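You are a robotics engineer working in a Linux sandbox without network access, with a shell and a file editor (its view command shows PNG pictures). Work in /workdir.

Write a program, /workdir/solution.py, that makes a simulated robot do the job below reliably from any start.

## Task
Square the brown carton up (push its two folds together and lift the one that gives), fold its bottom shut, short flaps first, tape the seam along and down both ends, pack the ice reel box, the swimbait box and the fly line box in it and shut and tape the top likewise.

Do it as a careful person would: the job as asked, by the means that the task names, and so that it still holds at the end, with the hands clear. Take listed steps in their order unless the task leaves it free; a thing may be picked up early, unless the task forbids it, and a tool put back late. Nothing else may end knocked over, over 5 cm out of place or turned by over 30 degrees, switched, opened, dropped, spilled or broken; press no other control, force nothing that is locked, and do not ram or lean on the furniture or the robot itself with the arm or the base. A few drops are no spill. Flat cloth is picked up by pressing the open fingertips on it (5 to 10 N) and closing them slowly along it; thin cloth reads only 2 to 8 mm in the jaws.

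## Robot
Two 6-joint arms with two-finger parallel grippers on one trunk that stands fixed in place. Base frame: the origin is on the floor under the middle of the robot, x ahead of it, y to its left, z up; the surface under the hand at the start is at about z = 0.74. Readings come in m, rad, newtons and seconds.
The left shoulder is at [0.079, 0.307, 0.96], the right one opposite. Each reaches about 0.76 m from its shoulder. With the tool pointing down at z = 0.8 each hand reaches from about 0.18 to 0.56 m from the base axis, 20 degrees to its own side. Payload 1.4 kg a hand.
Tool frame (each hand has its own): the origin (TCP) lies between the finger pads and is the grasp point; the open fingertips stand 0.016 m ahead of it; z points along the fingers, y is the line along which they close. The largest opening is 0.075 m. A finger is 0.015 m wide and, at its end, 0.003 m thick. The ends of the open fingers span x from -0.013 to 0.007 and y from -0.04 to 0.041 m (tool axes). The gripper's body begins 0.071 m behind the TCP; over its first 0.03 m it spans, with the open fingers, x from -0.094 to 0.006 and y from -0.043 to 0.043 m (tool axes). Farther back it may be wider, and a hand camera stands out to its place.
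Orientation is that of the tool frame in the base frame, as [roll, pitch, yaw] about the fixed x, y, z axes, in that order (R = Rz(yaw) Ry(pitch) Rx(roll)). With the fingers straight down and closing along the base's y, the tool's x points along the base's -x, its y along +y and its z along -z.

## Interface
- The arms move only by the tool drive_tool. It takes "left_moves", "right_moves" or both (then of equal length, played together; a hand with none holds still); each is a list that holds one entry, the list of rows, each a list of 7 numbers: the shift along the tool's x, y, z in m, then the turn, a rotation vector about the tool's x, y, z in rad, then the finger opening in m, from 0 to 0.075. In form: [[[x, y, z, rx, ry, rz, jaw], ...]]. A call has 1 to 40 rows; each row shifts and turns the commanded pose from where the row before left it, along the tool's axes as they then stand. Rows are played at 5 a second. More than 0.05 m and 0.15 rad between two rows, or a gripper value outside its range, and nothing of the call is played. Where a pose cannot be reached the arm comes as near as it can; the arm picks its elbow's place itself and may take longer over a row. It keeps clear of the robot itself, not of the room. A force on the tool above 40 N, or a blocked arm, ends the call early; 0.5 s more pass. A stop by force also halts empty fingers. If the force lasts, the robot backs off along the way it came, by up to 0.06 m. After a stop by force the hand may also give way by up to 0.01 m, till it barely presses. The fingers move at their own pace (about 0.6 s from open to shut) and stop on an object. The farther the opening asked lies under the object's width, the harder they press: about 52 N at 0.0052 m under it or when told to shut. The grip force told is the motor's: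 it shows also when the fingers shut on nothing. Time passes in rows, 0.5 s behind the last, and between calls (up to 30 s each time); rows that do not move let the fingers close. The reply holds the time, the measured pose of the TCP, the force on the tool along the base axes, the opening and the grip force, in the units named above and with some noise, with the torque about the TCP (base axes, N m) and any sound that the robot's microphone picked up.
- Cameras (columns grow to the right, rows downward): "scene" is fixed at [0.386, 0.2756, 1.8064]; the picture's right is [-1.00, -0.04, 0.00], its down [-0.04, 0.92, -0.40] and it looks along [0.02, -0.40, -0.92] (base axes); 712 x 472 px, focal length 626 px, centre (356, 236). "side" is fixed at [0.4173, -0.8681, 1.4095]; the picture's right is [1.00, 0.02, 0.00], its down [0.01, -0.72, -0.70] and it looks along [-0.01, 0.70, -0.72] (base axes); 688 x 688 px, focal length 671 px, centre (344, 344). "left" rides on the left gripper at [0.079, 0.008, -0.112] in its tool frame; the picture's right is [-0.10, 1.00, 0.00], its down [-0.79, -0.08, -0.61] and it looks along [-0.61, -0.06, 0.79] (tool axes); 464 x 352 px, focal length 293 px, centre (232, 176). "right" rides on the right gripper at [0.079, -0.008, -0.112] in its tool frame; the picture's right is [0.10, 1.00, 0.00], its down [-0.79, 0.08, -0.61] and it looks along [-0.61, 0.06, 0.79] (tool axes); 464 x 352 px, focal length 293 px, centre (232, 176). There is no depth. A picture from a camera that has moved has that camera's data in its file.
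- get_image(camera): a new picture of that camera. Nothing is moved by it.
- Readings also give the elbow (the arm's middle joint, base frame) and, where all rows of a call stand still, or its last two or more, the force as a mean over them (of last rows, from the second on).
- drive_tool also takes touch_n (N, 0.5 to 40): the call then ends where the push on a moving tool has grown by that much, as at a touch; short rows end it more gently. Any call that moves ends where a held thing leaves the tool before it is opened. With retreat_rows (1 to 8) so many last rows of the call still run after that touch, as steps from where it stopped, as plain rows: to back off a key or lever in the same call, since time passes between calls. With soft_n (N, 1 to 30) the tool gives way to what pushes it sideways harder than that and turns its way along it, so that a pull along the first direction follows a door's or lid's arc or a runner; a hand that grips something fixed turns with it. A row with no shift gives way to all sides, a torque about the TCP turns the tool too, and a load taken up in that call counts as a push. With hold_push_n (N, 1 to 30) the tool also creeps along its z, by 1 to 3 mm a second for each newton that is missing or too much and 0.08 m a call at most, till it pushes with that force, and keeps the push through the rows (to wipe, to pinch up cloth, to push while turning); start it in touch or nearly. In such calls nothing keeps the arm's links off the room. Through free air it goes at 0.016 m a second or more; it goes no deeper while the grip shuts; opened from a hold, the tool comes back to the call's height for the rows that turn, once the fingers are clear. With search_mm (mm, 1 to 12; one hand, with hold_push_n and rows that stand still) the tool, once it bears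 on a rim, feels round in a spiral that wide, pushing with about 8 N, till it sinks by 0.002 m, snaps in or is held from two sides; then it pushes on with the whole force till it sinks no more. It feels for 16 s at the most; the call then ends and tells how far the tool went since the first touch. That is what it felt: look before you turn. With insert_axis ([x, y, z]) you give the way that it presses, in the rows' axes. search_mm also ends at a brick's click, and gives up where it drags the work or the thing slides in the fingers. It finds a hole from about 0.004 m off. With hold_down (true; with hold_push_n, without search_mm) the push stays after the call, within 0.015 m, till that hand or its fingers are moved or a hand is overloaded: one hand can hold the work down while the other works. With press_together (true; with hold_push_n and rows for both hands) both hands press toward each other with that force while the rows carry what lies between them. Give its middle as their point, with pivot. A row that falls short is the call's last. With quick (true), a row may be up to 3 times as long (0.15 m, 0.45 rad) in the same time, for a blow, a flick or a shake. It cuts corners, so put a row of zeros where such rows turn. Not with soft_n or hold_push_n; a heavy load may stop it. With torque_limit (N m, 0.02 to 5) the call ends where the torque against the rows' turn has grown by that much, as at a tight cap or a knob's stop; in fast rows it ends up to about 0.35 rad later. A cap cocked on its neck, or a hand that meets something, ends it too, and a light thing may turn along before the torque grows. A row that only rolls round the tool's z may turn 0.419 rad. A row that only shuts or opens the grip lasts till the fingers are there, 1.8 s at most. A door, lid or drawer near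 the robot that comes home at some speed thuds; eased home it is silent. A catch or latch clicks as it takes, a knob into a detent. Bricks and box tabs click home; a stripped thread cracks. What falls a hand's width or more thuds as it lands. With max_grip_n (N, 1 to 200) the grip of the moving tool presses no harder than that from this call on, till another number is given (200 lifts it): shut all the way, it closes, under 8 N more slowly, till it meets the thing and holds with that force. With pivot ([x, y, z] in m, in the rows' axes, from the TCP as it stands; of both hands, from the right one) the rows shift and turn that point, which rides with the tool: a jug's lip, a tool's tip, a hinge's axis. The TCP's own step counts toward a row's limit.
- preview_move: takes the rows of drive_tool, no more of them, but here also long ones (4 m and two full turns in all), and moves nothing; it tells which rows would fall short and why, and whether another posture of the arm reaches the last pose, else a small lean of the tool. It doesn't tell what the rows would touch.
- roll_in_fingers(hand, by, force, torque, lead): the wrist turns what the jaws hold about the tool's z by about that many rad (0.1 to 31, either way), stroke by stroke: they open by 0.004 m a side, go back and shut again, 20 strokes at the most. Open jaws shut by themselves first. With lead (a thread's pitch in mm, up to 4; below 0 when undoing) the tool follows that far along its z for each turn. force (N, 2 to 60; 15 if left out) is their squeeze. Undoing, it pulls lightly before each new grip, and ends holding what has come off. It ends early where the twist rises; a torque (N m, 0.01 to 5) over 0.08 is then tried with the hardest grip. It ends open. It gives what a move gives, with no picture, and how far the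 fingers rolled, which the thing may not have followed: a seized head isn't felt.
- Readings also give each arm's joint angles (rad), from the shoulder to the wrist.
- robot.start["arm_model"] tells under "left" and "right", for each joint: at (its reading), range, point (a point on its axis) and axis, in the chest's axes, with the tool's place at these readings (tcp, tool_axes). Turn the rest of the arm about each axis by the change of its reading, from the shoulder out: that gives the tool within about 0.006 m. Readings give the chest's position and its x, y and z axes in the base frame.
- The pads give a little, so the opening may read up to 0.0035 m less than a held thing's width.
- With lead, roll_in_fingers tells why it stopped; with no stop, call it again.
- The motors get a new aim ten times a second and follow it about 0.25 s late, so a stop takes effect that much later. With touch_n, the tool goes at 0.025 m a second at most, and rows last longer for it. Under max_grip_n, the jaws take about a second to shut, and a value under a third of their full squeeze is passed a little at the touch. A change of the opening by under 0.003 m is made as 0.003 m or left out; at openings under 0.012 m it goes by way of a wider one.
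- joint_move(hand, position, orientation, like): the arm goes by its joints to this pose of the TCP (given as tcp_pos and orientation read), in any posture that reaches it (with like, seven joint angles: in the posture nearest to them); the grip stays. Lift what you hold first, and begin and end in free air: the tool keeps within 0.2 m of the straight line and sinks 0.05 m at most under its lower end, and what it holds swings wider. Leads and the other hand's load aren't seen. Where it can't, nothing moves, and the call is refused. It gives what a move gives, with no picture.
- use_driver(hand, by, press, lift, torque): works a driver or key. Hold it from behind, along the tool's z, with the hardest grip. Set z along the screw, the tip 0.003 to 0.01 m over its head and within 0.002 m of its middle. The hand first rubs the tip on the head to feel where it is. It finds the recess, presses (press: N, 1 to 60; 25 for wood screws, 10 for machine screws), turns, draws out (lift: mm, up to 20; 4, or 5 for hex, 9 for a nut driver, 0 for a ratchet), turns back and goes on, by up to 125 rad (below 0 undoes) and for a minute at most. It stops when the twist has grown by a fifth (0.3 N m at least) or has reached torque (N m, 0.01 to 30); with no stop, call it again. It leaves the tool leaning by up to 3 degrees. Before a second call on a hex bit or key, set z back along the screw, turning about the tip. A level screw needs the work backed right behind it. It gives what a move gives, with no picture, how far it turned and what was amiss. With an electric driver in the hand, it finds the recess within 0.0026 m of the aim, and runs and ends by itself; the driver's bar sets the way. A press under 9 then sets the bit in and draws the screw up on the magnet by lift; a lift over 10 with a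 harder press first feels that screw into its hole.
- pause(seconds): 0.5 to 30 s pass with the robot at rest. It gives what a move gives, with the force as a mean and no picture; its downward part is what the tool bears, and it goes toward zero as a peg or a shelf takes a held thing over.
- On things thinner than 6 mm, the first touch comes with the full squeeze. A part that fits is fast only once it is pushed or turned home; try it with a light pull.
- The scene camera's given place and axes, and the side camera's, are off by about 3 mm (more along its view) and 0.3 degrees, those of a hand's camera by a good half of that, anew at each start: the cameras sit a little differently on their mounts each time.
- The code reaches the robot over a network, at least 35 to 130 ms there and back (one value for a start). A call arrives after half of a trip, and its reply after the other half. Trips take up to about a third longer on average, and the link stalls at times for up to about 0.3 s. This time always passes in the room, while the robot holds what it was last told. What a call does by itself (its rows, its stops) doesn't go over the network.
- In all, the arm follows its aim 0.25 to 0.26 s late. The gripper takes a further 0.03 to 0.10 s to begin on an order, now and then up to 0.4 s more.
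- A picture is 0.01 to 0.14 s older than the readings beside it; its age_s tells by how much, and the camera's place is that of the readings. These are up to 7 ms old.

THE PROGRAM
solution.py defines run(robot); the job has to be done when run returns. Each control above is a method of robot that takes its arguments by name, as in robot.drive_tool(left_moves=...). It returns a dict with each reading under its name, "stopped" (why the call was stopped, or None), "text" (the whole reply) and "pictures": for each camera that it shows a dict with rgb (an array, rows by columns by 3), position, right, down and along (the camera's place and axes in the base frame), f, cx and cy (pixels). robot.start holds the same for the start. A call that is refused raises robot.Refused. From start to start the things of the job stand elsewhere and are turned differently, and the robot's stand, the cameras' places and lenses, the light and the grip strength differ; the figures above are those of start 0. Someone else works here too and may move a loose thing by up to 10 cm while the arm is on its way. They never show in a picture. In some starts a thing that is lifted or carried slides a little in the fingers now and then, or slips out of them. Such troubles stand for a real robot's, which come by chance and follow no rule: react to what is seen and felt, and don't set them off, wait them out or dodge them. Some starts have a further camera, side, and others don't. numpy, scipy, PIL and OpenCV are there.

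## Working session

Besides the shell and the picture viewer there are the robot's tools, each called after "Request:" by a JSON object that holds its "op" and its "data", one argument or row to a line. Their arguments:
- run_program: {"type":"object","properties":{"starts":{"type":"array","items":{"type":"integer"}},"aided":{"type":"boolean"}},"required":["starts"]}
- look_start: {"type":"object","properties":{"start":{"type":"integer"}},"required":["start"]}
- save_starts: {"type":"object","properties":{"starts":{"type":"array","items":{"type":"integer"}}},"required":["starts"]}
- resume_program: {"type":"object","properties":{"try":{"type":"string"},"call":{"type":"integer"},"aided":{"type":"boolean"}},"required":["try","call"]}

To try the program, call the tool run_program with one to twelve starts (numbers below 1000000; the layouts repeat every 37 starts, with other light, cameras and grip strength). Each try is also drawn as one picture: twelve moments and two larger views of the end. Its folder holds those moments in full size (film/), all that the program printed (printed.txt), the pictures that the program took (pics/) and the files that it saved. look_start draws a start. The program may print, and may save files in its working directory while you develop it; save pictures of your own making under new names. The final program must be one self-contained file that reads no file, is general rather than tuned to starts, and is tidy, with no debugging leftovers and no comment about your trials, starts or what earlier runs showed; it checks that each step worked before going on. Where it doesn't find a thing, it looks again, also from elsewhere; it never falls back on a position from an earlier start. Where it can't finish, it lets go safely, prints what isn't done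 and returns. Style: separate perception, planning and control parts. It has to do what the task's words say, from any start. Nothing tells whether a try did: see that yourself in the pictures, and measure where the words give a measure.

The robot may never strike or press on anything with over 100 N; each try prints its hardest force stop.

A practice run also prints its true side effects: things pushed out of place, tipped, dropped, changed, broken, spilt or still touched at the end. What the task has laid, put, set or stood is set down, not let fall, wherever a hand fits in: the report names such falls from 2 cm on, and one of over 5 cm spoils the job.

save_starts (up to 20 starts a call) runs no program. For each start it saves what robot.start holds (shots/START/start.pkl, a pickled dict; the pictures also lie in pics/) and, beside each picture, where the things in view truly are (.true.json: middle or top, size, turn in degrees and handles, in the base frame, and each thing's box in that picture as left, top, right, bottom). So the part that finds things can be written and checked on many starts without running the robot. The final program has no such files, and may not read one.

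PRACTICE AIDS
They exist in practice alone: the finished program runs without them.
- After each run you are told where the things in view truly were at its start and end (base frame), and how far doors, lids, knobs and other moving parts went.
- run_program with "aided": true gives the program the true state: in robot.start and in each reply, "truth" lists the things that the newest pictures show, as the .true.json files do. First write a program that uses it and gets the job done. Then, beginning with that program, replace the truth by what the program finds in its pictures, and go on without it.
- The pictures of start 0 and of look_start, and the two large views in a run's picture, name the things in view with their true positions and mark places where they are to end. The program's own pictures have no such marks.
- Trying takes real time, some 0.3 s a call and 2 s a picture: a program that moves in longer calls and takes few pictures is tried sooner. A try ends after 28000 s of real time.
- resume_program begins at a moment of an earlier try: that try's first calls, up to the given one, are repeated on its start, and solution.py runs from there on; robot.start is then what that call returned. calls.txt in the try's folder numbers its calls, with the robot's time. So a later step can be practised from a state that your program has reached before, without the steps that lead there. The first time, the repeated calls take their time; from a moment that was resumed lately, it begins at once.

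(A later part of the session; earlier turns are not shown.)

```bash
cd /workdir && cat src/25_clearance.py src/60_rig.py src/62_lookout.py
```

```text
# ----------------------------------------------------------------------------------------------
# The robot's shape and its clearance. Arms are sets of balls, obstacles are blocks
# ----------------------------------------------------------------------------------------------

OPEN = 0.075
FINGER_BALLS = np.array(
    [(x, 0.002, 0.012, 0.004) for x in (-0.009, 0.001)]
    + [(x, 0.003, -0.002, 0.005) for x in (-0.018, -0.008, 0.001)]
    + [(x, 0.005, -0.02, 0.007) for x in (-0.031, -0.016, -0.001)]
    + [(x, 0.008, -0.04, 0.009) for x in (-0.05, -0.027, -0.004)]
    + [(x, 0.011, -0.064, 0.012) for x in (-0.09, -0.062, -0.034, -0.006)])
PALM_BALLS = np.array(
    [(x, y, -0.083, 0.016) for x in (-0.082, -0.044, -0.008) for y in (-0.03, 0, 0.03)]
    + [(-0.044, 0, -0.11, 0.031), (-0.044, 0, -0.14, 0.031), (-0.085, 0, -0.11, 0.018)]
    + [(x, 0, -0.123, 0.009) for x in (0, 0.02, 0.04, 0.06)] + [(0.085, 0, -0.123, 0.018)])
LINK_RADII = vec(0.036, 0.036, 0.045, 0.04, 0.04, 0.04, 0.04, 0.05, 0.04, 0.04, 0.04, 0.05)
LIMB_ENDS = (15, 30, 39, 42, 47, 49, 55, 59)
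FINGERS, PALM, LINKS, UPPER_LINK = slice(0, 30), slice(30, 47), slice(47, 59), slice(55, 59)
TABLE_BLOCK = Block(pose((0.6, 0, TABLE - 0.25)), (1.0, 2.4, 0.5))
TRUNK = [Block(pose((0, 0, 0.83)), (0.32, 0.88, 0.07)), Block(pose((-0.02, 0, 1.3)), (0.09, 0.09, 1.0))]
PLINTHS = [Block(pose(base - 0.06 * Z), (0.09, 0.09, 0.1)) for base in ARM_BASE.values()]


def with_radii(points, radii):
    return np.concatenate([points, np.broadcast_to(radii[:, None], points.shape[:-1] + (1,))], axis=-1)


def moved_balls(frame, balls):
    return with_radii(apply(frame, balls[:, :3]), balls[:, 3])


def arm_balls(hand, tool, opening, load=None):
    """Fingers, palm, links and, last, what the hand carries."""
    finger = FINGER_BALLS + (0, opening / 2, 0, 0)
    joints, (shoulder, elbow, wrist, centre) = arm_posture(hand, tool)
    motor = centre + 0.035 * swung(Z, swung(X, Y, joints[..., 0]), joints[..., 1:4].sum(axis=-1) - np.pi / 2)
    links = [centre, motor] + [wrist + share * (elbow - wrist) for share in np.linspace(0, 1, 6)]
    links += [elbow + share * (shoulder - elbow) for share in (0.25, 0.5, 0.75, 1)]
    balls = [moved_balls(tool, np.vstack([finger, finger * (1, -1, 1, 1), PALM_BALLS])),
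             with_radii(np.stack(links, axis=-2), LINK_RADII)]
    return np.concatenate(balls + ([] if load is None else [moved_balls(tool, load)]), axis=-2)


def clearance(balls, blocks):
    gaps = [(block.distance(balls[..., :3]) - balls[..., 3]).min(axis=-1) for block in blocks]
    return np.min(gaps, axis=0) if gaps else np.ones(balls.shape[:-2])


def spacing(first, second):
    """Smallest gap between two sets of balls."""
    a, b = first[..., :3], second[..., :3]
    squares = dot(a, a)[..., None] + dot(b, b)[..., None, :] - 2 * a @ np.swapaxes(b, -1, -2)
    return (np.sqrt(np.abs(squares)) - first[..., 3, None] - second[..., None, :, 3]).min(axis=(-1, -2))


def own_room(balls):
    """How far an arm and its load stay from the robot's body and from the arm's own upper part."""
    outer = np.delete(balls, np.arange(LINKS.start, LINKS.stop), axis=-2)
    return np.min([clearance(balls, TRUNK), clearance(outer, PLINTHS) - 0.015,
                   spacing(outer, balls[..., UPPER_LINK, :]) - 0.02], axis=0)


def joint_line(start, end, step=0.04):
    count = int(np.ceil(np.abs((end - start) * (1, 1, 1, 0.6, 0.5, 0.4)).max() / step)) + 1
    return np.linspace(start, end, count + 1)[1:]


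def free_path(hand, start, goal, room, wanted=0.025, attempts=1500):
    """Tool poses along a way by the joints that keeps room(tools) over the wanted clearance, or None.

    Close to either end the way may be as tight as that end is.
    """
    ends = [np.clip(arm_posture(hand, tool)[0], JOINT_LOW + 0.02, JOINT_HIGH - 0.02) for tool in (start, goal)]
    tight = [(tool, room(tool) - 0.002) for tool in (start, goal)]

    def is_open(first, second):
        line = joint_line(first, second)
        tools = arm_forward(hand, line)[0]
        need = np.min([least + 0.3 * np.maximum(gap(tools, end)[0] - 0.01, 0) for end, least in tight], axis=0)
        ahead = dot(apply(tools, WRIST_IN_TOOL) - ARM_BASE[hand], swung(X, Y, line[:, 0]))
        return ahead.min() > 0.08 and np.all(room(tools) >= np.minimum(need, wanted))

    random = np.random.default_rng(0)
    trees = [[[end]] for end in ends]
    way = ends if is_open(*ends) else None
    for attempt in range(attempts):
        if way is not None:
            break
        grown, other = trees[attempt % 2], trees[1 - attempt % 2]
        branch = grown[random.integers(len(grown))]
        step = random.normal(size=6) * (0.5, 0.5, 0.5, 1, 1, 1) - (0, 0.3, 0.2, 0, 0, 0)
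        joints = np.clip(branch[-1] + step * random.choice([0.1, 0.3, 0.6]), JOINT_LOW + 0.1, JOINT_HIGH - 0.1)
        if is_open(branch[-1], joints):
            grown.append(branch + [joints])
            for twig in sorted(other, key=lambda b: np.linalg.norm(b[-1] - joints))[:2]:
                if way is None and is_open(joints, twig[-1]):
                    way = (grown[-1] + twig[::-1])[::1 - 2 * (attempt % 2)]
    if way is None:
        return None
    path, here = [], 0
    while here < len(way) - 1:
        there = next(k for k in range(len(way) - 1, here, -1) if k == here + 1 or is_open(way[here], way[k]))
        path += list(arm_forward(hand, joint_line(way[here], way[there]))[0])
        here = there
    return path + [goal]


# ----------------------------------------------------------------------------------------------
# Control: the arms
# ----------------------------------------------------------------------------------------------

ROW_TIME, MOST_ROWS = 0.2, 40


def thinned(start, path, shift, turn):
    """Few of a way's poses, with about this shift or turn between them."""
    poses = np.array([start, *path])
    distance, angle = gap(poses[:-1], poses[1:])
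    cost = np.append(0, np.cumsum(np.maximum(np.maximum(distance / shift, angle / turn), 1e-6)))
    places = np.interp(np.linspace(0, cost[-1], int(np.ceil(1.05 * cost[-1])) + 1)[1:], cost, np.arange(len(poses)))
    return [between(poses[k], poses[k + 1], place - k)
            for place, k in zip(places, np.minimum(places.astype(int), len(poses) - 2))]


class Rig:
    """The robot, driven by the true poses of its hands."""

    def __init__(self, robot, scene):
        self.robot, self.scene, self.reading = robot, scene, robot.start
        self.calibration = Calibration(robot.start)
        self.sent = {hand: read_pose(robot.start, hand) for hand in HANDS}
        self.openings = dict.fromkeys(HANDS, OPEN)
        self.held = {}
        self.heard = []
        eyes = [picture["position"] for camera, picture in robot.start["pictures"].items() if camera not in HANDS]
        self.rests = {hand: plan_rest(hand, eyes) for hand in HANDS}

    def at(self, hand):
        return self.calibration.true(hand, read_pose(self.reading, hand))

    def gap(self, hand):
        return self.reading[hand + "_finger_gap"]

    def force(self, hand):
        return np.array(self.reading[hand + "_contact_force"])

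    def load(self, hand):
        if hand in self.held:
            name, grip = self.held[hand]
            return self.scene.things[name].load(grip)

    def balls(self, hand):
        return arm_balls(hand, self.at(hand), self.gap(hand), self.load(hand))

    def view(self, camera, picture=None):
        picture = picture or self.robot.get_image(camera=camera)["pictures"][camera]
        return View(camera, picture, self.calibration, [arm_balls(h, self.at(h), self.gap(h)) for h in HANDS])

    def bearing(self, hand, tools):
        """The poses to aim at, so that a heavy load does not pull the hand down from these."""
        name, grip = self.held.get(hand, (None, None))
        return pressing(hand, tools, GUN_WEIGHT * Z, apply(inverse(grip), GUN_WEIGHT_POINT)) if name == GUN else tools

    def follow(self, paths, speed=0.1, spin=0.6, still=0, **options):
        """Move hands together through equally many poses each. Gives whether a wanted touch has ended the move."""
        aims = {hand: np.concatenate([[self.sent[hand]], self.calibration.read(hand, self.bearing(hand, np.array(path)))])
                for hand, path in paths.items()}
        distance, angle = np.max([gap(path[:-1], path[1:]) for path in aims.values()], axis=0)
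        counts = np.ceil(np.maximum(distance / speed, angle / spin) / ROW_TIME - 0.02).astype(int)
        steps = [(k, (n + 1) / count) for k, count in enumerate(counts) for n in range(count)]
        steps += [(len(counts) - 1, 1)] * max(still, not steps)
        for first in range(0, len(steps), MOST_ROWS):
            moves = {}
            for hand, path in aims.items():
                rows = []
                for k, share in steps[first:first + MOST_ROWS]:
                    aim = between(path[k], path[k + 1], share)
                    step, self.sent[hand] = inverse(self.sent[hand]) @ aim, aim
                    rows.append([float(value) for value in (*step[:3, 3], *rotvec_of(step), self.openings[hand])])
                moves[hand + "_moves"] = [rows]
            trouble = self.call(self.robot.drive_tool, **moves, **options)
            if trouble:
                self.sent.update({hand: read_pose(self.reading, hand) for hand in paths})
                if "touch_n" in options and "touch" in trouble:
                    return True
                raise Mishap(trouble)
        return False

    def call(self, control, **arguments):
        """Gives what has cut the call short, if anything."""
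        try:
            self.reading = control(**arguments)
        except self.robot.Refused as refusal:
            return "refused: " + str(refusal)
        lines = self.reading["text"].split("\n")
        self.heard += [line for line in lines if line.startswith("heard")]
        if self.reading["stopped"]:
            self.sent = {hand: read_pose(self.reading, hand) for hand in HANDS}
        return self.reading["stopped"] or next((line for line in lines if "out of reach" in line), None)

    def play(self, *strokes, **manner):
        return self.follow({stroke.hand: stroke.aims() for stroke in strokes}, **manner)

    def pause(self, seconds):
        self.call(self.robot.pause, seconds=seconds)

    def set_fingers(self, hand, opening, force=200, rows=4):
        self.openings[hand] = opening
        trouble = self.call(self.robot.drive_tool, max_grip_n=force,
                            **{hand + "_moves": [[[0.0] * 6 + [float(opening)]] * rows]})
        if trouble and "left the tool" not in trouble:
            raise Mishap(trouble)

    def room(self, hand, opening):
        """The clearance of an arm from everything else, as a function of its tool's poses."""
        load, other = self.load(hand), self.balls(OTHER[hand])
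        blocks = self.scene.blocks(*[name for name, _ in self.held.values()]) + [TABLE_BLOCK]

        def room(tools):
            balls = arm_balls(hand, tools, opening, load)
            return np.min([clearance(balls, blocks), own_room(balls), spacing(balls, other) - 0.03], axis=0)

        return room

    def travel(self, hand, goal, opening=None):
        """Take a hand through free air to a pose; the other arm makes way if it has to."""
        opening = self.openings[hand] if opening is None else opening
        self.make_way(hand, [goal])
        room = self.room(hand, self.gap(hand) if hand in self.held else max(opening, self.gap(hand)))
        path = free_path(hand, self.at(hand), goal, room)
        if path is None:
            raise Mishap(f"the {hand} arm finds no free way")
        self.openings[hand] = opening
        speed, spin = (0.16, 0.55) if hand in self.held else (0.24, 0.72)
        self.follow({hand: thinned(self.at(hand), path, speed * ROW_TIME, spin * ROW_TIME)}, speed, spin, still=1)
        distance, angle = gap(self.sent[hand], read_pose(self.reading, hand))
        if hand not in self.held and (distance > 0.004 or angle > 2 * DEG):
            self.sent[hand] = read_pose(self.reading, hand)
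            self.follow({hand: [goal]}, still=1)

    def make_way(self, hand, tools):
        """Draw the other arm back if it is idle and near any of these poses."""
        other = OTHER[hand]
        near = spacing(arm_balls(hand, np.array(tools), OPEN, self.load(hand)), self.balls(other)).min() < 0.06
        if near and other not in self.held and not self.resting(other):
            self.rest(other)

    def resting(self, hand):
        return gap(self.at(hand), self.rests[hand])[0] < 0.03

    def rest(self, *hands):
        for hand in hands:
            if not self.resting(hand):
                self.travel(hand, self.rests[hand])

    def withdraw(self, hand):
        """Back out of whatever the hand has stopped in."""
        self.sent[hand] = read_pose(self.reading, hand)
        if hand not in self.held and self.reading[hand + "_gripper_force"] > 2 and self.gap(hand) > BOARD / 3:
            self.set_fingers(hand, min(self.gap(hand) + 0.025, OPEN))
        if self.room(hand, self.gap(hand))(self.at(hand)) < 0.02:
            scene = self.scene.without(*[name for name, _ in self.held.values()])
            way = plan_withdrawal(scene, hand, self.at(hand), self.gap(hand), self.balls(OTHER[hand]), self.load(hand))
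            self.follow({hand: [way]}, 0.06)


# ----------------------------------------------------------------------------------------------
# Control: taking pictures and keeping the scene up to date
# ----------------------------------------------------------------------------------------------

SEARCH_SPOTS = (("right", 0.43, -0.5), ("left", 0.45, 0.2), ("left", 0.62, 0.1), ("right", 0.45, -0.2),
                ("left", 0.3, 0.1), ("right", 0.3, -0.45), ("left", 0.45, 0.38), ("right", 0.55, -0.62),
                ("right", 0.65, -0.2))
SURE, FAIR, FEW_POINTS = 0.7, 0.35, 25


class Lost(Exception):
    """A thing is nowhere to be seen."""


class Lookout:
    def __init__(self, rig):
        self.rig, self.scene = rig, rig.scene
        self.fixed = [camera for camera in rig.calibration.cameras if camera not in HANDS]

    def views(self, *hands):
        """New pictures from the fixed cameras and from these hands where they are."""
        return [self.rig.view(camera) for camera in self.fixed + list(hands)]

    def look(self, hand, points, **wishes):
        """Take a hand's camera to where it sees the points."""
        rig = self.rig
        rig.travel(hand, plan_look(self.scene, hand, rig.calibration.mounts[hand], rig.at(hand), rig.balls(OTHER[hand]),
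                                   points, **wishes))
        return rig.view(hand)

    def look_over(self, hand, x, y):
        return self.look(hand, np.column_stack(grid(x + vec(-0.12, 0, 0.12), y + vec(-0.13, 0, 0.13), [TABLE])),
                         distance=0.4)

    def survey(self):
        """Calibrate hands and cameras on the flat carton, and find everything."""
        rig, scene = self.rig, self.scene
        scene.put(at(Thing(LEAFLET, {}, [Block(pose((0.8, -0.1, 0.88)), (0.56, 1.0, 0.3))]), pose()))
        views = [rig.view(camera, picture) for camera, picture in rig.reading["pictures"].items()]
        rig.rest(*HANDS)
        views += self.views()
        flat = Carton(frame=lying(upright(TABLE * Z, -SHUT), FLAT))
        for spots in np.array_split(np.arange(len(SEARCH_SPOTS)), 4):
            views += [self.look_over(*SEARCH_SPOTS[k]) for k in spots[:2]]
            rough = [view for view in views if view.camera not in HANDS]
            fits = [refined(rough, guess, TRUNK) for guess in guesses(views, flat, [flat.frame[:3, :3]])]
            scene.put(best_fit(fits).thing)
            for hand in HANDS:
                rig.rest(OTHER[hand])
                earlier = []
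                for _ in range(5):
                    views.append(self.look(hand, scene.carton.hull().rim(0, 0.13), unlike=earlier, distance=0.36))
                    earlier.append(rig.at(hand))
            rig.rest(*HANDS)
            if rig.calibration.fit(views, scene.carton, TRUNK + PLINTHS).share > FAIR:
                break
        else:
            raise Lost(CARTON)
        scene.put(right_way_round(views, scene.carton))
        scene.table = find_table(views)
        del scene.things[LEAFLET]
        for thing in [leaflet(), tape_gun(), *map(item, ITEMS)]:
            scene.put(self.search([thing], [np.eye(3)], views))

    def search(self, shapes, attitudes, views):
        """Find a thing anywhere; where these views don't show it, look from elsewhere."""
        name = shapes[0].name
        for hand, x, y in [(None, 0, 0), ("neither", 0, 0), *SEARCH_SPOTS]:
            if hand == "neither":
                self.rig.rest(*HANDS)
                views = [view for view in views if view.camera in HANDS] + self.views()
            elif hand in self.rig.held:
                continue
            elif hand:
                views = views + [self.look_over(hand, x, y)]
            fit = best_fit(find(views, shape, attitudes, self.scene.hiding(name)) for shape in shapes)
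            if fit.hits >= FEW_POINTS and fit.share >= FAIR * (0.6 if name == LEAFLET else 1):
                return fit.thing
        raise Lost(name)

    def glance(self, name, views, *other_shapes):
        """Correct a thing's pose by these views. Gives False if they show that it is gone."""
        shapes, hiding = [self.scene.things[name], *other_shapes], self.scene.hiding(name)
        fit = best_fit(refined(views, shape, hiding) for shape in shapes)
        if fit.shown < FEW_POINTS:
            return True
        if fit.share < SURE:
            fit = best_fit([fit] + [find(views, shape, [shape.frame[:3, :3]], hiding) for shape in shapes])
        if fit.share >= FAIR:
            self.scene.put(nearest_twin(fit.thing, shapes[0].frame))
        return fit.share >= FAIR

    def locate(self, name, views, *other_shapes):
        """Correct a thing's pose by these views, or find it anew if it is not there."""
        thing = self.scene.things[name]
        if not self.glance(name, views, *other_shapes):
            found = self.search([thing, *other_shapes], resting_attitudes(thing), views)
            self.scene.put(nearest_twin(found, thing.frame))
        return self.scene.things[name]

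    def inspect(self, name, hands=None):
        """Locate a thing with a hand's camera brought to look at it."""
        self.glance(name, self.views())
        thing = self.scene.things[name]
        points = apply(thing.frame, thing.corners())
        hands = hands or [max(set(HANDS) - set(self.rig.held), key=lambda hand: SIDE[hand] * points[:, 1].mean())]
        return self.locate(name, [self.look(hand, points) for hand in hands] + self.views())

    def inspect_flaps(self, hand, flaps=(), angle=0):
        """Locate the standing carton and read its upper flaps, of which some may have been folded by this hand."""
        scene, before = self.scene, self.scene.carton.upper
        self.glance(CARTON, self.views(hand), scene.carton.folded(flaps, angle))
        scene.put(scene.carton.changed(upper=before))
        frame = scene.carton.rightward().frame
        points = apply(frame, np.column_stack(grid((-0.11, 0, 0.11), (-0.07, 0.07), [LID])))
        views = [self.look(eye, points, facing=unit(Z - 0.7 * SIDE[eye] * frame[:3, 0]), distance=0.27)
                 for eye in (hand, OTHER[hand]) if eye not in self.rig.held] + self.views()
        carton, hiding = self.locate(CARTON, views, scene.carton.folded(flaps, angle)), scene.hiding(CARTON)
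        for index in (*flaps, *LONGS, *(SHORTS if carton.upper[list(LONGS)].max() < 20 * DEG else ())):
            carton = with_flap_read(views, carton, index, hiding)
        scene.put(refined(views, carton, hiding, NARROWING[2:]).thing)

    def inspect_tape(self):
        carton, views = self.scene.carton, []
        for hand, end in (("right", X), ("left", -X)):
            points = apply(carton.frame, [ON_END * end + LID * Z, ON_END * end - 0.01 * Z, LID * Z])
            views.append(self.look(hand, points, facing=carton.frame[:3, :3] @ unit(end + 0.6 * Z), distance=0.26))
        self.locate(CARTON, views + self.views())
        return True
```

```bash
cd /workdir && cat src/40_scene.py src/44_plan_flaps.py src/47_plan_gun.py src/48_plan_tape.py
```

```text
# ----------------------------------------------------------------------------------------------
# Planning: the scene, and the rating of moves. A worth is the least margin of any joint, in rad,
# or the least clearance, with a centimetre counted as a quarter of a radian
# ----------------------------------------------------------------------------------------------

AMPLE, PER_METRE, LEAST = 0.4, 25, 0.04


class Mishap(Exception):
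    """A step has gone wrong; it may be tried again."""


class Scene:
    """What is known of the table and of the things on it."""

    def __init__(self):
        self.things, self.table = {}, None

    @property
    def carton(self):
        return self.things[CARTON]

    def put(self, thing):
        self.things[thing.name] = thing

    def having(self, *things):
        """A copy of the scene in which these things are otherwise."""
        twin = copy.copy(self)
        twin.things = {**self.things, **{thing.name: thing for thing in things}}
        return twin

    def without(self, *names):
        twin = copy.copy(self)
        twin.things = {name: thing for name, thing in self.things.items() if name not in names}
        return twin

    def blocks(self, *but):
        """The things as obstacles, a carton as its hull."""
        groups = [[thing.hull()] if name == CARTON else thing.blocks(0.008 * (name == LEAFLET))
                  for name, thing in self.things.items() if name not in but]
        return sum(groups, [])

    def hiding(self, name):
        """What may hide a thing from a camera."""
        return TRUNK + PLINTHS + [block for other, thing in self.things.items() if other != name
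                                  for block in thing.blocks()]

    def inland(self, points):
        """How far points lie within the table's edges."""
        return -(points[..., :2] @ self.table[:, :2].T + self.table[:, 2]).max(axis=-1)


def attitudes(tilts, step=20):
    """Tool orientations with the fingers leaning by these angles from straight down, every way round."""
    tilt, azimuth, roll = grid(np.array(tilts) * DEG, *[np.arange(0, 360, step) * DEG] * 2)
    along, level = swung(-Z, swung(X, Y, azimuth), tilt), swung(Y, -X, azimuth)
    return tool_axes(along, swung(level, cross(along, level), roll))[(tilt > 0) | (azimuth == 0)]


def worth(hand, tools, opening, blocks, load=None, slack=0.0, score=None):
    """The worth of each candidate; tools are stacked by moment, then by candidate. Slack adds to the clearance."""
    tools = np.asarray(tools)
    reach = reach_margin(hand, tools).min(axis=0)
    score = np.minimum(reach - 0.6 * np.maximum(reach - AMPLE / 2, 0), AMPLE if score is None else score)
    for moment in tools:
        keep = np.flatnonzero(score > 0)
        for part in np.array_split(keep, len(keep) // 500 + 1) if len(keep) else ():
            balls = arm_balls(hand, moment[part], opening, load)
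            room = np.minimum(clearance(balls, blocks) + slack, own_room(balls) / 2)
            score[part] = np.minimum(score[part], PER_METRE * room)
    return score


def best(score, what):
    index = np.unravel_index(np.argmax(score), np.shape(score))
    if score[index] < LEAST:
        raise Mishap("the arms find no way to " + what)
    return index if len(index) > 1 else index[0]


def apart(first, second):
    """The worth of the gap between the two arms."""
    return 5 * (spacing(first[..., 1::2, :], second[..., 1::2, :]) - 0.025)


def best_pair(tools, scores, openings, what, count=40):
    """For each hand the index of its candidate, so that both are good and the arms stay apart."""
    picks, balls = {}, {}
    for hand in HANDS:
        order = np.argsort(-scores[hand])[:max(np.sum(scores[hand] > scores[hand].max() / 2), 1)]
        picks[hand] = order[np.unique(np.int32(np.linspace(0, 1, count) ** 2 * (len(order) - 1)))]
        balls[hand] = arm_balls(hand, np.asarray(tools[hand])[:, picks[hand]], openings[hand])
    gaps = np.min([apart(left[:, None], right) for left, right in zip(*balls.values())], axis=0)
    left, right = (scores[hand][picks[hand]] for hand in HANDS)
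    score = np.minimum(np.minimum.outer(left, right), gaps) + 0.02 * np.add.outer(left, right)
    return {hand: picks[hand][index] for hand, index in zip(HANDS, best(score, what))}, score.max()


class Stroke:
    """Tool poses in turn, each with the force that a point of the tool is to push with there."""

    def __init__(self, hand, tools, forces=(0, 0, 0), points=TIP, worth=0.0):
        self.hand, self.tools, self.worth = hand, np.asarray(tools), worth
        self.forces, self.points = (np.broadcast_to(values, (len(tools), 3)) for values in (forces, points))

    def moved(self, shift):
        return Stroke(self.hand, shift @ self.tools, self.forces @ shift[:3, :3].T, self.points, self.worth)

    def aims(self):
        return [pressing(self.hand, *moment) for moment in zip(self.tools, self.forces, self.points)]


# ----------------------------------------------------------------------------------------------
# Planning: folding flaps. The carton is light and slides, so flaps are pressed from above or pinched
# ----------------------------------------------------------------------------------------------

TIP_HEEL, TIP_TOE, SLANT = vec(-0.013, 0, 0.016), vec(0.007, 0, 0.016), vec(-0.034, 0, -0.015)
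PINCH_OPENING, STRADDLE = 0.03, 0.06
CREASE_MOMENT = 1.9
BENDS, SPRINGS_TO, FOLDED = vec(108, 108, 86, 86) * DEG, 0.58, 48 * DEG


def both_fingers(opening):
    finger = FINGER_BALLS + (0, opening / 2, 0, 0)
    return np.vstack([finger, finger * (1, -1, 1, 1)])


def pinches(carton, flaps=range(4)):
    """Tool poses in the carton's frame that pinch an upper flap, poses clear of it to come from, and their worth."""
    turn, camera, along, depth, rising = grid(np.arange(-70, 71, 10) * DEG, vec(-1, 1), np.linspace(-1, 1, 7),
                                              vec(0, 0.012), vec(0, 1))
    axes = tool_axes(swung(-X, Y, turn), camera[:, None] * swung(Y, X, turn))
    fingers = both_fingers(PINCH_OPENING)
    alone, grips, hovers, scores = at(carton, pose()), [], [], []
    for index in flaps:
        board = carton.solids[3 * index + 1]
        spots = depth[:, None] * X + along[:, None] * (board.half[1] - 0.022) * Y
        back = unit(1.5 * rising[:, None] * X - axes[:, :, 2])
        ways = board.frame @ placed(TIP, axes, spots + np.arange(0, 0.101, 0.01)[:, None, None] * back)
        clear = clearance(moved_balls(ways, fingers), [alone.hull()]) > 0.012
        room = np.minimum(clearance(moved_balls(ways[:6], fingers), alone.without_flap(index)).min(axis=0),
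                          clearance(moved_balls(ways[0], PALM_BALLS), alone.blocks()))
        grips.append(ways[0])
        hovers.append(ways[clear.argmax(axis=0), np.arange(len(axes))])
        scores.append(clear[-1] * np.minimum(PER_METRE * room + 0.05, AMPLE) - 0.03 * np.abs(along) - 2 * depth)
    grips, hovers, scores = map(np.concatenate, (grips, hovers, scores))
    return grips[scores > 0.1], hovers[scores > 0.1], scores[scores > 0.1]


def flatness(angle):
    """From 0 for an upright flap to 1 for one that is flat enough to be pressed from above."""
    return np.clip(angle / (50 * DEG), 0, 1)


def on_flap(side, angle, axes, along, hooked):
    """The pose that sets the shut fingertips on a flap's face or, hooked, their slanted back on its free edge."""
    out, face = swung(Z, -side, angle), swung(side, Z, angle)
    nearer = -np.sign(axes[..., 1] @ (face + Z))[..., None] * Y
    point = np.where(hooked[..., None], SLANT + 0.010 * nearer + 0.4 * flatness(angle) * (TIP_HEEL - SLANT), TIP)
    spot = crease(side) + np.where(hooked, FLAP, FLAP - 0.024)[..., None] * out + along[..., None] * cross(Z, side)
    sunk = np.max([dot(point - corner - 0.003 * nearer, face @ axes) for corner in (TIP_HEEL, TIP_TOE)], axis=0)
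    return placed(point, axes, spot + (BOARD / 2 + np.maximum(sunk, 0))[..., None] * face)


class Clasp:
    """A hand's way to a hold on the carton, its opening on that way, and to what it then shuts, how hard."""

    def __init__(self, hand, tools, astride=False):
        self.hand, self.tools = hand, np.asarray(tools)
        self.opening, self.shut, self.force = (STRADDLE, 0.026, 15) if astride else (PINCH_OPENING, 0, 200)


def plan_straddle(scene, index):
    """A way down astride an end wall, with one finger outside it and the other on its folded flap."""
    carton, side = scene.carton, SIDES[index]
    seat, across = carton.seat(index), cross(Z, side)
    tilt, camera, along = grid(np.arange(-45, 46, 3) * DEG, vec(-1, 1), np.arange(-0.03, 0.031, 0.01))
    axes = tool_axes(swung(-Z, across, tilt), camera[:, None] * across)
    spots = crease(side) - 0.015 * side + along[:, None] * across
    over, high, low = (seat @ placed(TIP, axes, spots + height * Z) for height in (0.095, 0.05, -0.037))
    beside = [block for k in LONGS for block in carton.blocks()[3 * k:3 * k + 2]] + scene.blocks(CARTON)
    ways, scores = [], []
    for hand in HANDS:
        outward = cross(unit((seat[:3, 3] - ARM_BASE[hand]) * (1, 1, 0)), Z)
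        ways.append(np.array([placed(TIP, rot(18 * DEG * outward) @ over[:, :3, :3], apply(over, TIP)), high, low]))
        scores.append(worth(hand, ways[-1], STRADDLE, beside) - np.abs(along))
    hand, k = best(np.array(scores), "crease a short flap")
    return Clasp(HANDS[hand], ways[hand][:, k], astride=True)


def backings(scene, index, hand):
    """Candidate ways that set the shut fingertips on the middle of a wall, just under its flap; and their worth."""
    carton, side, axes = scene.carton, SIDES[index], attitudes(range(20, 91, 10), 20)
    axes = axes[-axes[:, :, 2] @ side > 0.35]
    tools = shifted(on_flap(side, 0, axes, np.zeros(len(axes)), np.zeros(len(axes), bool)), -0.068 * Z)
    ways = carton.seat(index) @ np.array([shifted(tools, 0.03 * side), tools])
    body = clearance(arm_balls(hand, ways[1], 0)[:, FINGERS.stop:], [carton.hull()])
    return ways, worth(hand, ways, 0, scene.blocks(CARTON) + [TABLE_BLOCK], score=PER_METRE * body)


def folding_forces(outward, length, angles, tools, hooked):
    """The forces that bend a crease of this length, square to the finger's slant or to the flap, whichever touch."""
    slant = tools[:, :3, :3] @ (SLANT - TIP_HEEL)
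    slope = np.arctan2(slant[:, 2], -slant @ outward) if hooked else SHUT
    on_edge = np.clip((SHUT - angles - slope) / (15 * DEG) + 0.5, 0, 1) * hooked
    lean = np.minimum(slope, SHUT - angles)
    lever = (FLAP - 0.024 * (1 - on_edge)) * np.sin(lean + angles)
    return -(CREASE_MOMENT * length * (1 + 0.25 * angles) / lever)[:, None] * swung(Z, outward, lean)


class Fold:
    """One hand pushes a flap over while the other backs the wall opposite. Both come from and leave to free poses."""

    def __init__(self, strokes, comes, leaves):
        self.strokes, self.comes, self.leaves = strokes, comes, leaves


def fold_with(scene, index, hand):
    carton, side, holder = scene.carton, SIDES[index], OTHER[hand]
    seat, axes = carton.seat(index), attitudes(range(10, 81, 10), 20)
    back = axes @ (SLANT - TIP_HEEL)
    hooks, pushes = (back[:, 2] > 0.014) & (-back @ side > 0.02), (-axes[:, :, 2] @ side > 0.3) & (index in SHORTS)
    pick, along, rise = grid(np.flatnonzero(hooks | pushes), vec(-0.14, 0, 0.14) * span(side), vec(0, 30) * DEG)

    def way(angles, k=slice(None)):
        turns = [rot(rise[k][..., None] * np.clip(angle / DEG - 40, 0, 50) / 50 * cross(side, Z)) for angle in angles]
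        return seat @ np.array([on_flap(side, angle, turn @ axes[pick[k]], along[k], ~pushes[pick[k]])
                                for angle, turn in zip(angles, turns)])

    def clear_of(angle, k=slice(None)):
        outward = 0.03 * seat[:3, :3] @ side + 0.06 * np.sin(angle) * Z
        return shifted(way([angle], k)[0], np.where(pushes[pick[k], None], outward, 0.04 * Z))

    first, last = carton.upper[index], BENDS[index]
    angles = np.linspace(first, last, 5)
    folding = np.concatenate([[clear_of(first), clear_of(SPRINGS_TO * last)], way(angles)])
    others = [block for block in carton.without_flap(index) if block.frame[2, 3] > seat[2, 3] - 0.01]
    score = worth(hand, folding, 0, scene.blocks(CARTON) + others, slack=0.002)
    for tool, angle in zip(folding[2:], angles):
        body = arm_balls(hand, tool[score > 0], 0)[:, PALM.start:]
        score[score > 0] = np.minimum(score[score > 0], PER_METRE * clearance(body, moved(seat, [flap(side, angle)])))
    backing, hold = backings(scene, index ^ 1, holder)
    picks, score = best_pair({hand: folding, holder: backing[[0, 0] + [1] * len(angles)]},
                             {hand: score - np.abs(along) / 2 - rise / 50, holder: hold},
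                             dict.fromkeys(HANDS, 0), "fold a flap", count=70)
    angles = np.append(first, np.linspace(first, last, 13))
    tools = way(angles, picks[hand])
    forces = folding_forces(seat[:3, :3] @ side, span(side), angles, tools, not pushes[pick[picks[hand]]])
    forces[0] = 0
    (comes, leaves), (hover, back) = folding[:2, picks[hand]], backing[:, picks[holder]]
    return Fold([Stroke(hand, tools, forces, worth=score),
                 Stroke(holder, [back] * len(angles), -forces * (1, 1, 0))],
                {hand: comes, holder: hover}, {hand: leaves, holder: hover})


def plan_fold(scene, index):
    folds = []
    for hand in HANDS:
        with contextlib.suppress(Mishap):
            folds.append(fold_with(scene, index, hand))
    return folds[best(vec(0, *[fold.strokes[0].worth for fold in folds]), "fold a flap") - 1]


# ----------------------------------------------------------------------------------------------
# Planning: taking the tape gun up and laying it down. It is the right hand's tool
# ----------------------------------------------------------------------------------------------

GUN_OPENING, GUN_HOVER = 0.055, 0.06


def gun_grip(camera, along, rake):
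    """Tool poses in the gun's frame that take the handle from the hub's side; camera is 1 where that is at the nose."""
    camera, along = np.asarray(camera)[..., None], np.asarray(along)[..., None]
    return pose(along * X + HANDLE[1] * Y - 0.008 * Z, tool_axes(swung(-Z, X, rake), camera * swung(X, Z, rake)))


def gun_grips():
    """All grips on the handle that keep off the roll, and how much speaks against each."""
    camera, along, rake = grid(vec(-1, 1), vec(-0.115, -0.09, -0.075, -0.045), np.arange(-40, 41, 10) * DEG)
    grips = gun_grip(camera, along, rake)
    hand = np.vstack([FINGER_BALLS + (0, GUN_OPENING / 2, 0, 0), PALM_BALLS])
    keep = clearance(moved_balls(grips, hand), tape_gun().solids[1:]) > 0.002
    return grips[keep], (np.abs(along + 0.045) + 0.05 * np.abs(rake))[keep]


def gun_worth(scene, frames, grips):
    """The worth of taking or leaving the gun at these poses with these grips."""
    tools = (frames @ grips).reshape(-1, 4, 4)
    score = worth("right", [tools, shifted(tools, GUN_HOVER * Z)], GUN_OPENING, scene.blocks(GUN))
    return np.where(clearance(arm_balls("right", tools, GUN_OPENING), [TABLE_BLOCK]) > -0.001, score, 0)


def gun_spots(scene, frames, room):
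    """Those poses at which the gun lies on the table and clear of other things."""
    balls = moved_balls(frames, scene.things[GUN].load(pose()))
    free = clearance(balls, scene.blocks(GUN) + TRUNK) > room
    return frames[free & (scene.inland(apply(frames, [ROLL, ROLLER, HANDLE])).min(axis=1) > 0.01)]


def gun_stands(scene, home, grip):
    """Poses beside the work from which the gun can be taken with this grip, the best first."""
    spots = spots_in((0.27, 0.56), (-0.62, -0.39), 0.025)
    frames = gun_spots(scene, scattered(home, spots, np.arange(0, 101, 12) * DEG), 0.03)
    distance, angle = gap(frames, home)
    score = gun_worth(scene, frames, grip)
    rating = np.minimum(score, 0.22) - 0.3 * distance - 0.03 * angle - np.maximum(frames[:, 1, 3] + 0.46, 0)
    order = np.argsort(-rating)
    return frames[order[score[order] > 2 * LEAST][:60]]


def plan_gun_shift(scene, goals):
    """A grip with which the gun can be taken where it is and laid down at one of the goals; and that goal."""
    grips, costs = gun_grips()
    score = np.minimum(gun_worth(scene, scene.things[GUN].frame, grips),
                       gun_worth(scene, goals[:, None], grips).reshape(len(goals), len(grips)))
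    rating = 1 + np.minimum(score, 0.2) - costs - 0.001 * np.arange(len(goals))[:, None]
    goal, grip = best(np.append(np.where(score > LEAST, rating, 0), np.zeros((1, len(grips))), axis=0), "move the " + GUN)
    return grips[grip], goals[goal]


# ----------------------------------------------------------------------------------------------
# Planning: taping. The roller goes up the end wall at +x, along the seam and down the other end wall.
# It presses only on the faces and rounds the corners freely; the left hand holds the carton meanwhile
# ----------------------------------------------------------------------------------------------

ON_END, ON_TOP = INSIDE[0] / 2 + BOARD + ROLLER_RADIUS, LID + ROLLER_RADIUS
END_PUSH, TOP_PUSH, HOLD_PUSH, HOLD_OPENING = 6.5, 10, 15, 0.03
TAPE_END, OVER_FLAPS, OVER_TOP = -0.005, 0.07, 0.035


def roller_legs(first, last):
    """The roller's x and z, the gun's slope in degrees and the push along x and z; first and last are slopes."""
    return {
        "start": [(ON_END + 0.03, TAPE_END, first, 0, 0), (ON_END, TAPE_END, first, 0, 0),
                  (ON_END, TAPE_END, first, -END_PUSH, 0), (ON_END, 0.038, first, -END_PUSH, 0),
                  (ON_END, 0.038, first, 0, 0), (0.135, 0.06, first, 0, 0), (0.13, 0.073, -88, 0, 1),
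                  (0.104, 0.074, -82, -1, 0), (0.102, ON_TOP, -82, -1, 0), (0.102, ON_TOP, -82, 0, -TOP_PUSH),
                  (0.04, ON_TOP, -78, -1, -TOP_PUSH)],
        "seam": [(-0.03, ON_TOP, -65, -1, -TOP_PUSH), (-0.102, ON_TOP, -50, -1, -TOP_PUSH),
                 (-0.102, ON_TOP, -50, -1, 0), (-0.108, 0.07, -48, -1, 0), (-0.134, 0.068, last, -1, 0),
                 (-0.137, 0.04, last, 0, -1)],
        "end": [(-ON_END, 0.04, last, 0, -1), (-ON_END, 0.04, last, END_PUSH, -1),
                (-ON_END, TAPE_END, last, END_PUSH, -1)],
        "cut": [(-ON_END, TAPE_END, -48, END_PUSH, 0), (-ON_END - 0.005, TAPE_END - 0.002, -60, END_PUSH, 0),
                (-ON_END - 0.005, TAPE_END - 0.002, -60, 0, 0), (-ON_END - 0.035, TAPE_END + 0.01, -60, 0, 0)],
    }


def roller_stroke(carton, grip, leg):
    x, z, slope, *push = np.array(leg, float).T
    ahead, up = swung(X, Z, slope * DEG), swung(Z, -X, slope * DEG)
    guns = placed(ROLLER, np.stack([ahead, up, cross(ahead, up)], axis=-1), np.column_stack([x, 0 * x, z]))
    forces = np.column_stack([push[0], 0 * x, push[1]]) @ carton.frame[:3, :3].T
    return Stroke("right", carton.frame @ guns @ grip, forces, apply(inverse(grip), ROLLER))


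class Hold:
    """Candidate poses in which a point of the left hand's fingers lies on a spot of the shut carton's top."""

    def __init__(self, scene, axes, spots, opening, hover, costs=0):
        self.points = np.where(axes[:, 2:, 0] > 0, TIP_HEEL, TIP_TOE)
        self.tools = scene.carton.frame @ placed(self.points, axes, spots + LID * Z)
        score = worth("left", [self.tools, shifted(self.tools, hover * Z)], opening, scene.blocks(CARTON, GUN))
        balls = arm_balls("left", self.tools, opening)
        body = clearance(balls[:, PALM.start:], [scene.carton.folded(range(4), SHUT).hull()])
        self.score = np.minimum(score, PER_METRE * (body - 0.004)) - costs
        self.good = np.argsort(-self.score)[:np.clip(np.sum(self.score > 0), 1, 250)]
        self.balls = balls[self.good]

    def beside(self, other_arm):
        """The worth, pose and touching point of the best candidate, given all that the other arm sweeps."""
        score = np.minimum(self.score[self.good], apart(self.balls, other_arm))
        score += 0.05 * self.score[self.good]
        return score.max(), self.tools[self.good[score.argmax()]], self.points[self.good[score.argmax()]]


def seam_hold(scene):
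    """The open fingers stand astride the seam, so that each closes one long flap."""
    tilt, camera, along = grid(np.arange(0, 71, 5) * DEG, vec(-1, 1), vec(-0.075, -0.06, -0.045))
    axes = tool_axes(swung(-Z, X, tilt), camera[:, None] * swung(X, Z, tilt))
    return Hold(scene, axes, along[:, None] * X, 0.05, OVER_FLAPS)


def top_hold(scene):
    """Both fingertips press on the top, so that the carton does not slide away from the roller."""
    tilt, azimuth, camera, x, y = grid(np.arange(10, 71, 10) * DEG, np.arange(0, 360, 15) * DEG, vec(-1, 1),
                                       vec(-0.03, 0, 0.03, 0.06), vec(0, 0.03, 0.05))
    axes = tool_axes(swung(-Z, swung(X, Y, azimuth), tilt), camera[:, None] * swung(swung(X, Y, azimuth), Z, tilt))
    return Hold(scene, axes, np.column_stack([x, y, 0 * x]), HOLD_OPENING, OVER_TOP, 0.4 * y + 0.3 * np.abs(x))


class Taping:
    """The grip on the gun, its slopes at both ends and the left hand's two holds, for the carton as it stands."""

    def __init__(self, scene, grips=None):
        self.carton, self.load = scene.carton, scene.things[GUN].load
        self.blocks = scene.blocks(CARTON, GUN) + [TABLE_BLOCK]
        grips = gun_grip(np.ones(4), np.full(4, -0.045), vec(0, 10, 20, 30) * DEG) if grips is None else grips
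        holds, plans = (seam_hold(scene), top_hold(scene)), []
        for grip in grips:
            start = max((self.rated(grip, first, 0, ["start"], holds[0]) for first in (-86, -92, -100)),
                        key=lambda plan: plan[0])
            end = max((self.rated(grip, 0, last, ["end", "cut"], holds[1]) for last in (-40, -35, -30)),
                      key=lambda plan: plan[0] + 0.003 * plan[2])
            rest = self.rated(grip, 0, end[2], ["seam"])[0]
            plans.append((min(start[0], end[0], rest) + 0.05 * (start[0] + end[0]), grip, start, end))
        self.worth, self.grip, start, end = plans[best(vec(*[plan[0] for plan in plans]), "tape the seam")]
        self.legs, self.holds = roller_legs(start[1], end[2]), (start[3], end[3])

    def rated(self, grip, first, last, names, hold=None):
        legs = roller_legs(first, last)
        tools = roller_stroke(self.carton, grip, sum((legs[name] for name in names), [])).tools
        score = worth("right", tools[:, None], 0.022, self.blocks, self.load(grip))[0]
        if hold is None or score < LEAST:
            return score, first, last, None
        swept = arm_balls("right", tools[[0, len(tools) // 2, -1]], 0.022, self.load(grip)[::2])
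        held, *touch = hold.beside(swept[:, PALM.start:].reshape(-1, 4))
        return min(score, held), first, last, touch

    def stroke(self, name):
        return roller_stroke(self.carton, self.grip, self.legs[name])

    def pressed(self, index, heights, pushes):
        """A stroke of the left hand through some heights over one of its holds."""
        tool, point = self.holds[index]
        return Stroke("left", shifted(tool, vec(*heights)[:, None] * Z), -vec(*pushes)[:, None] * Z, point)
```

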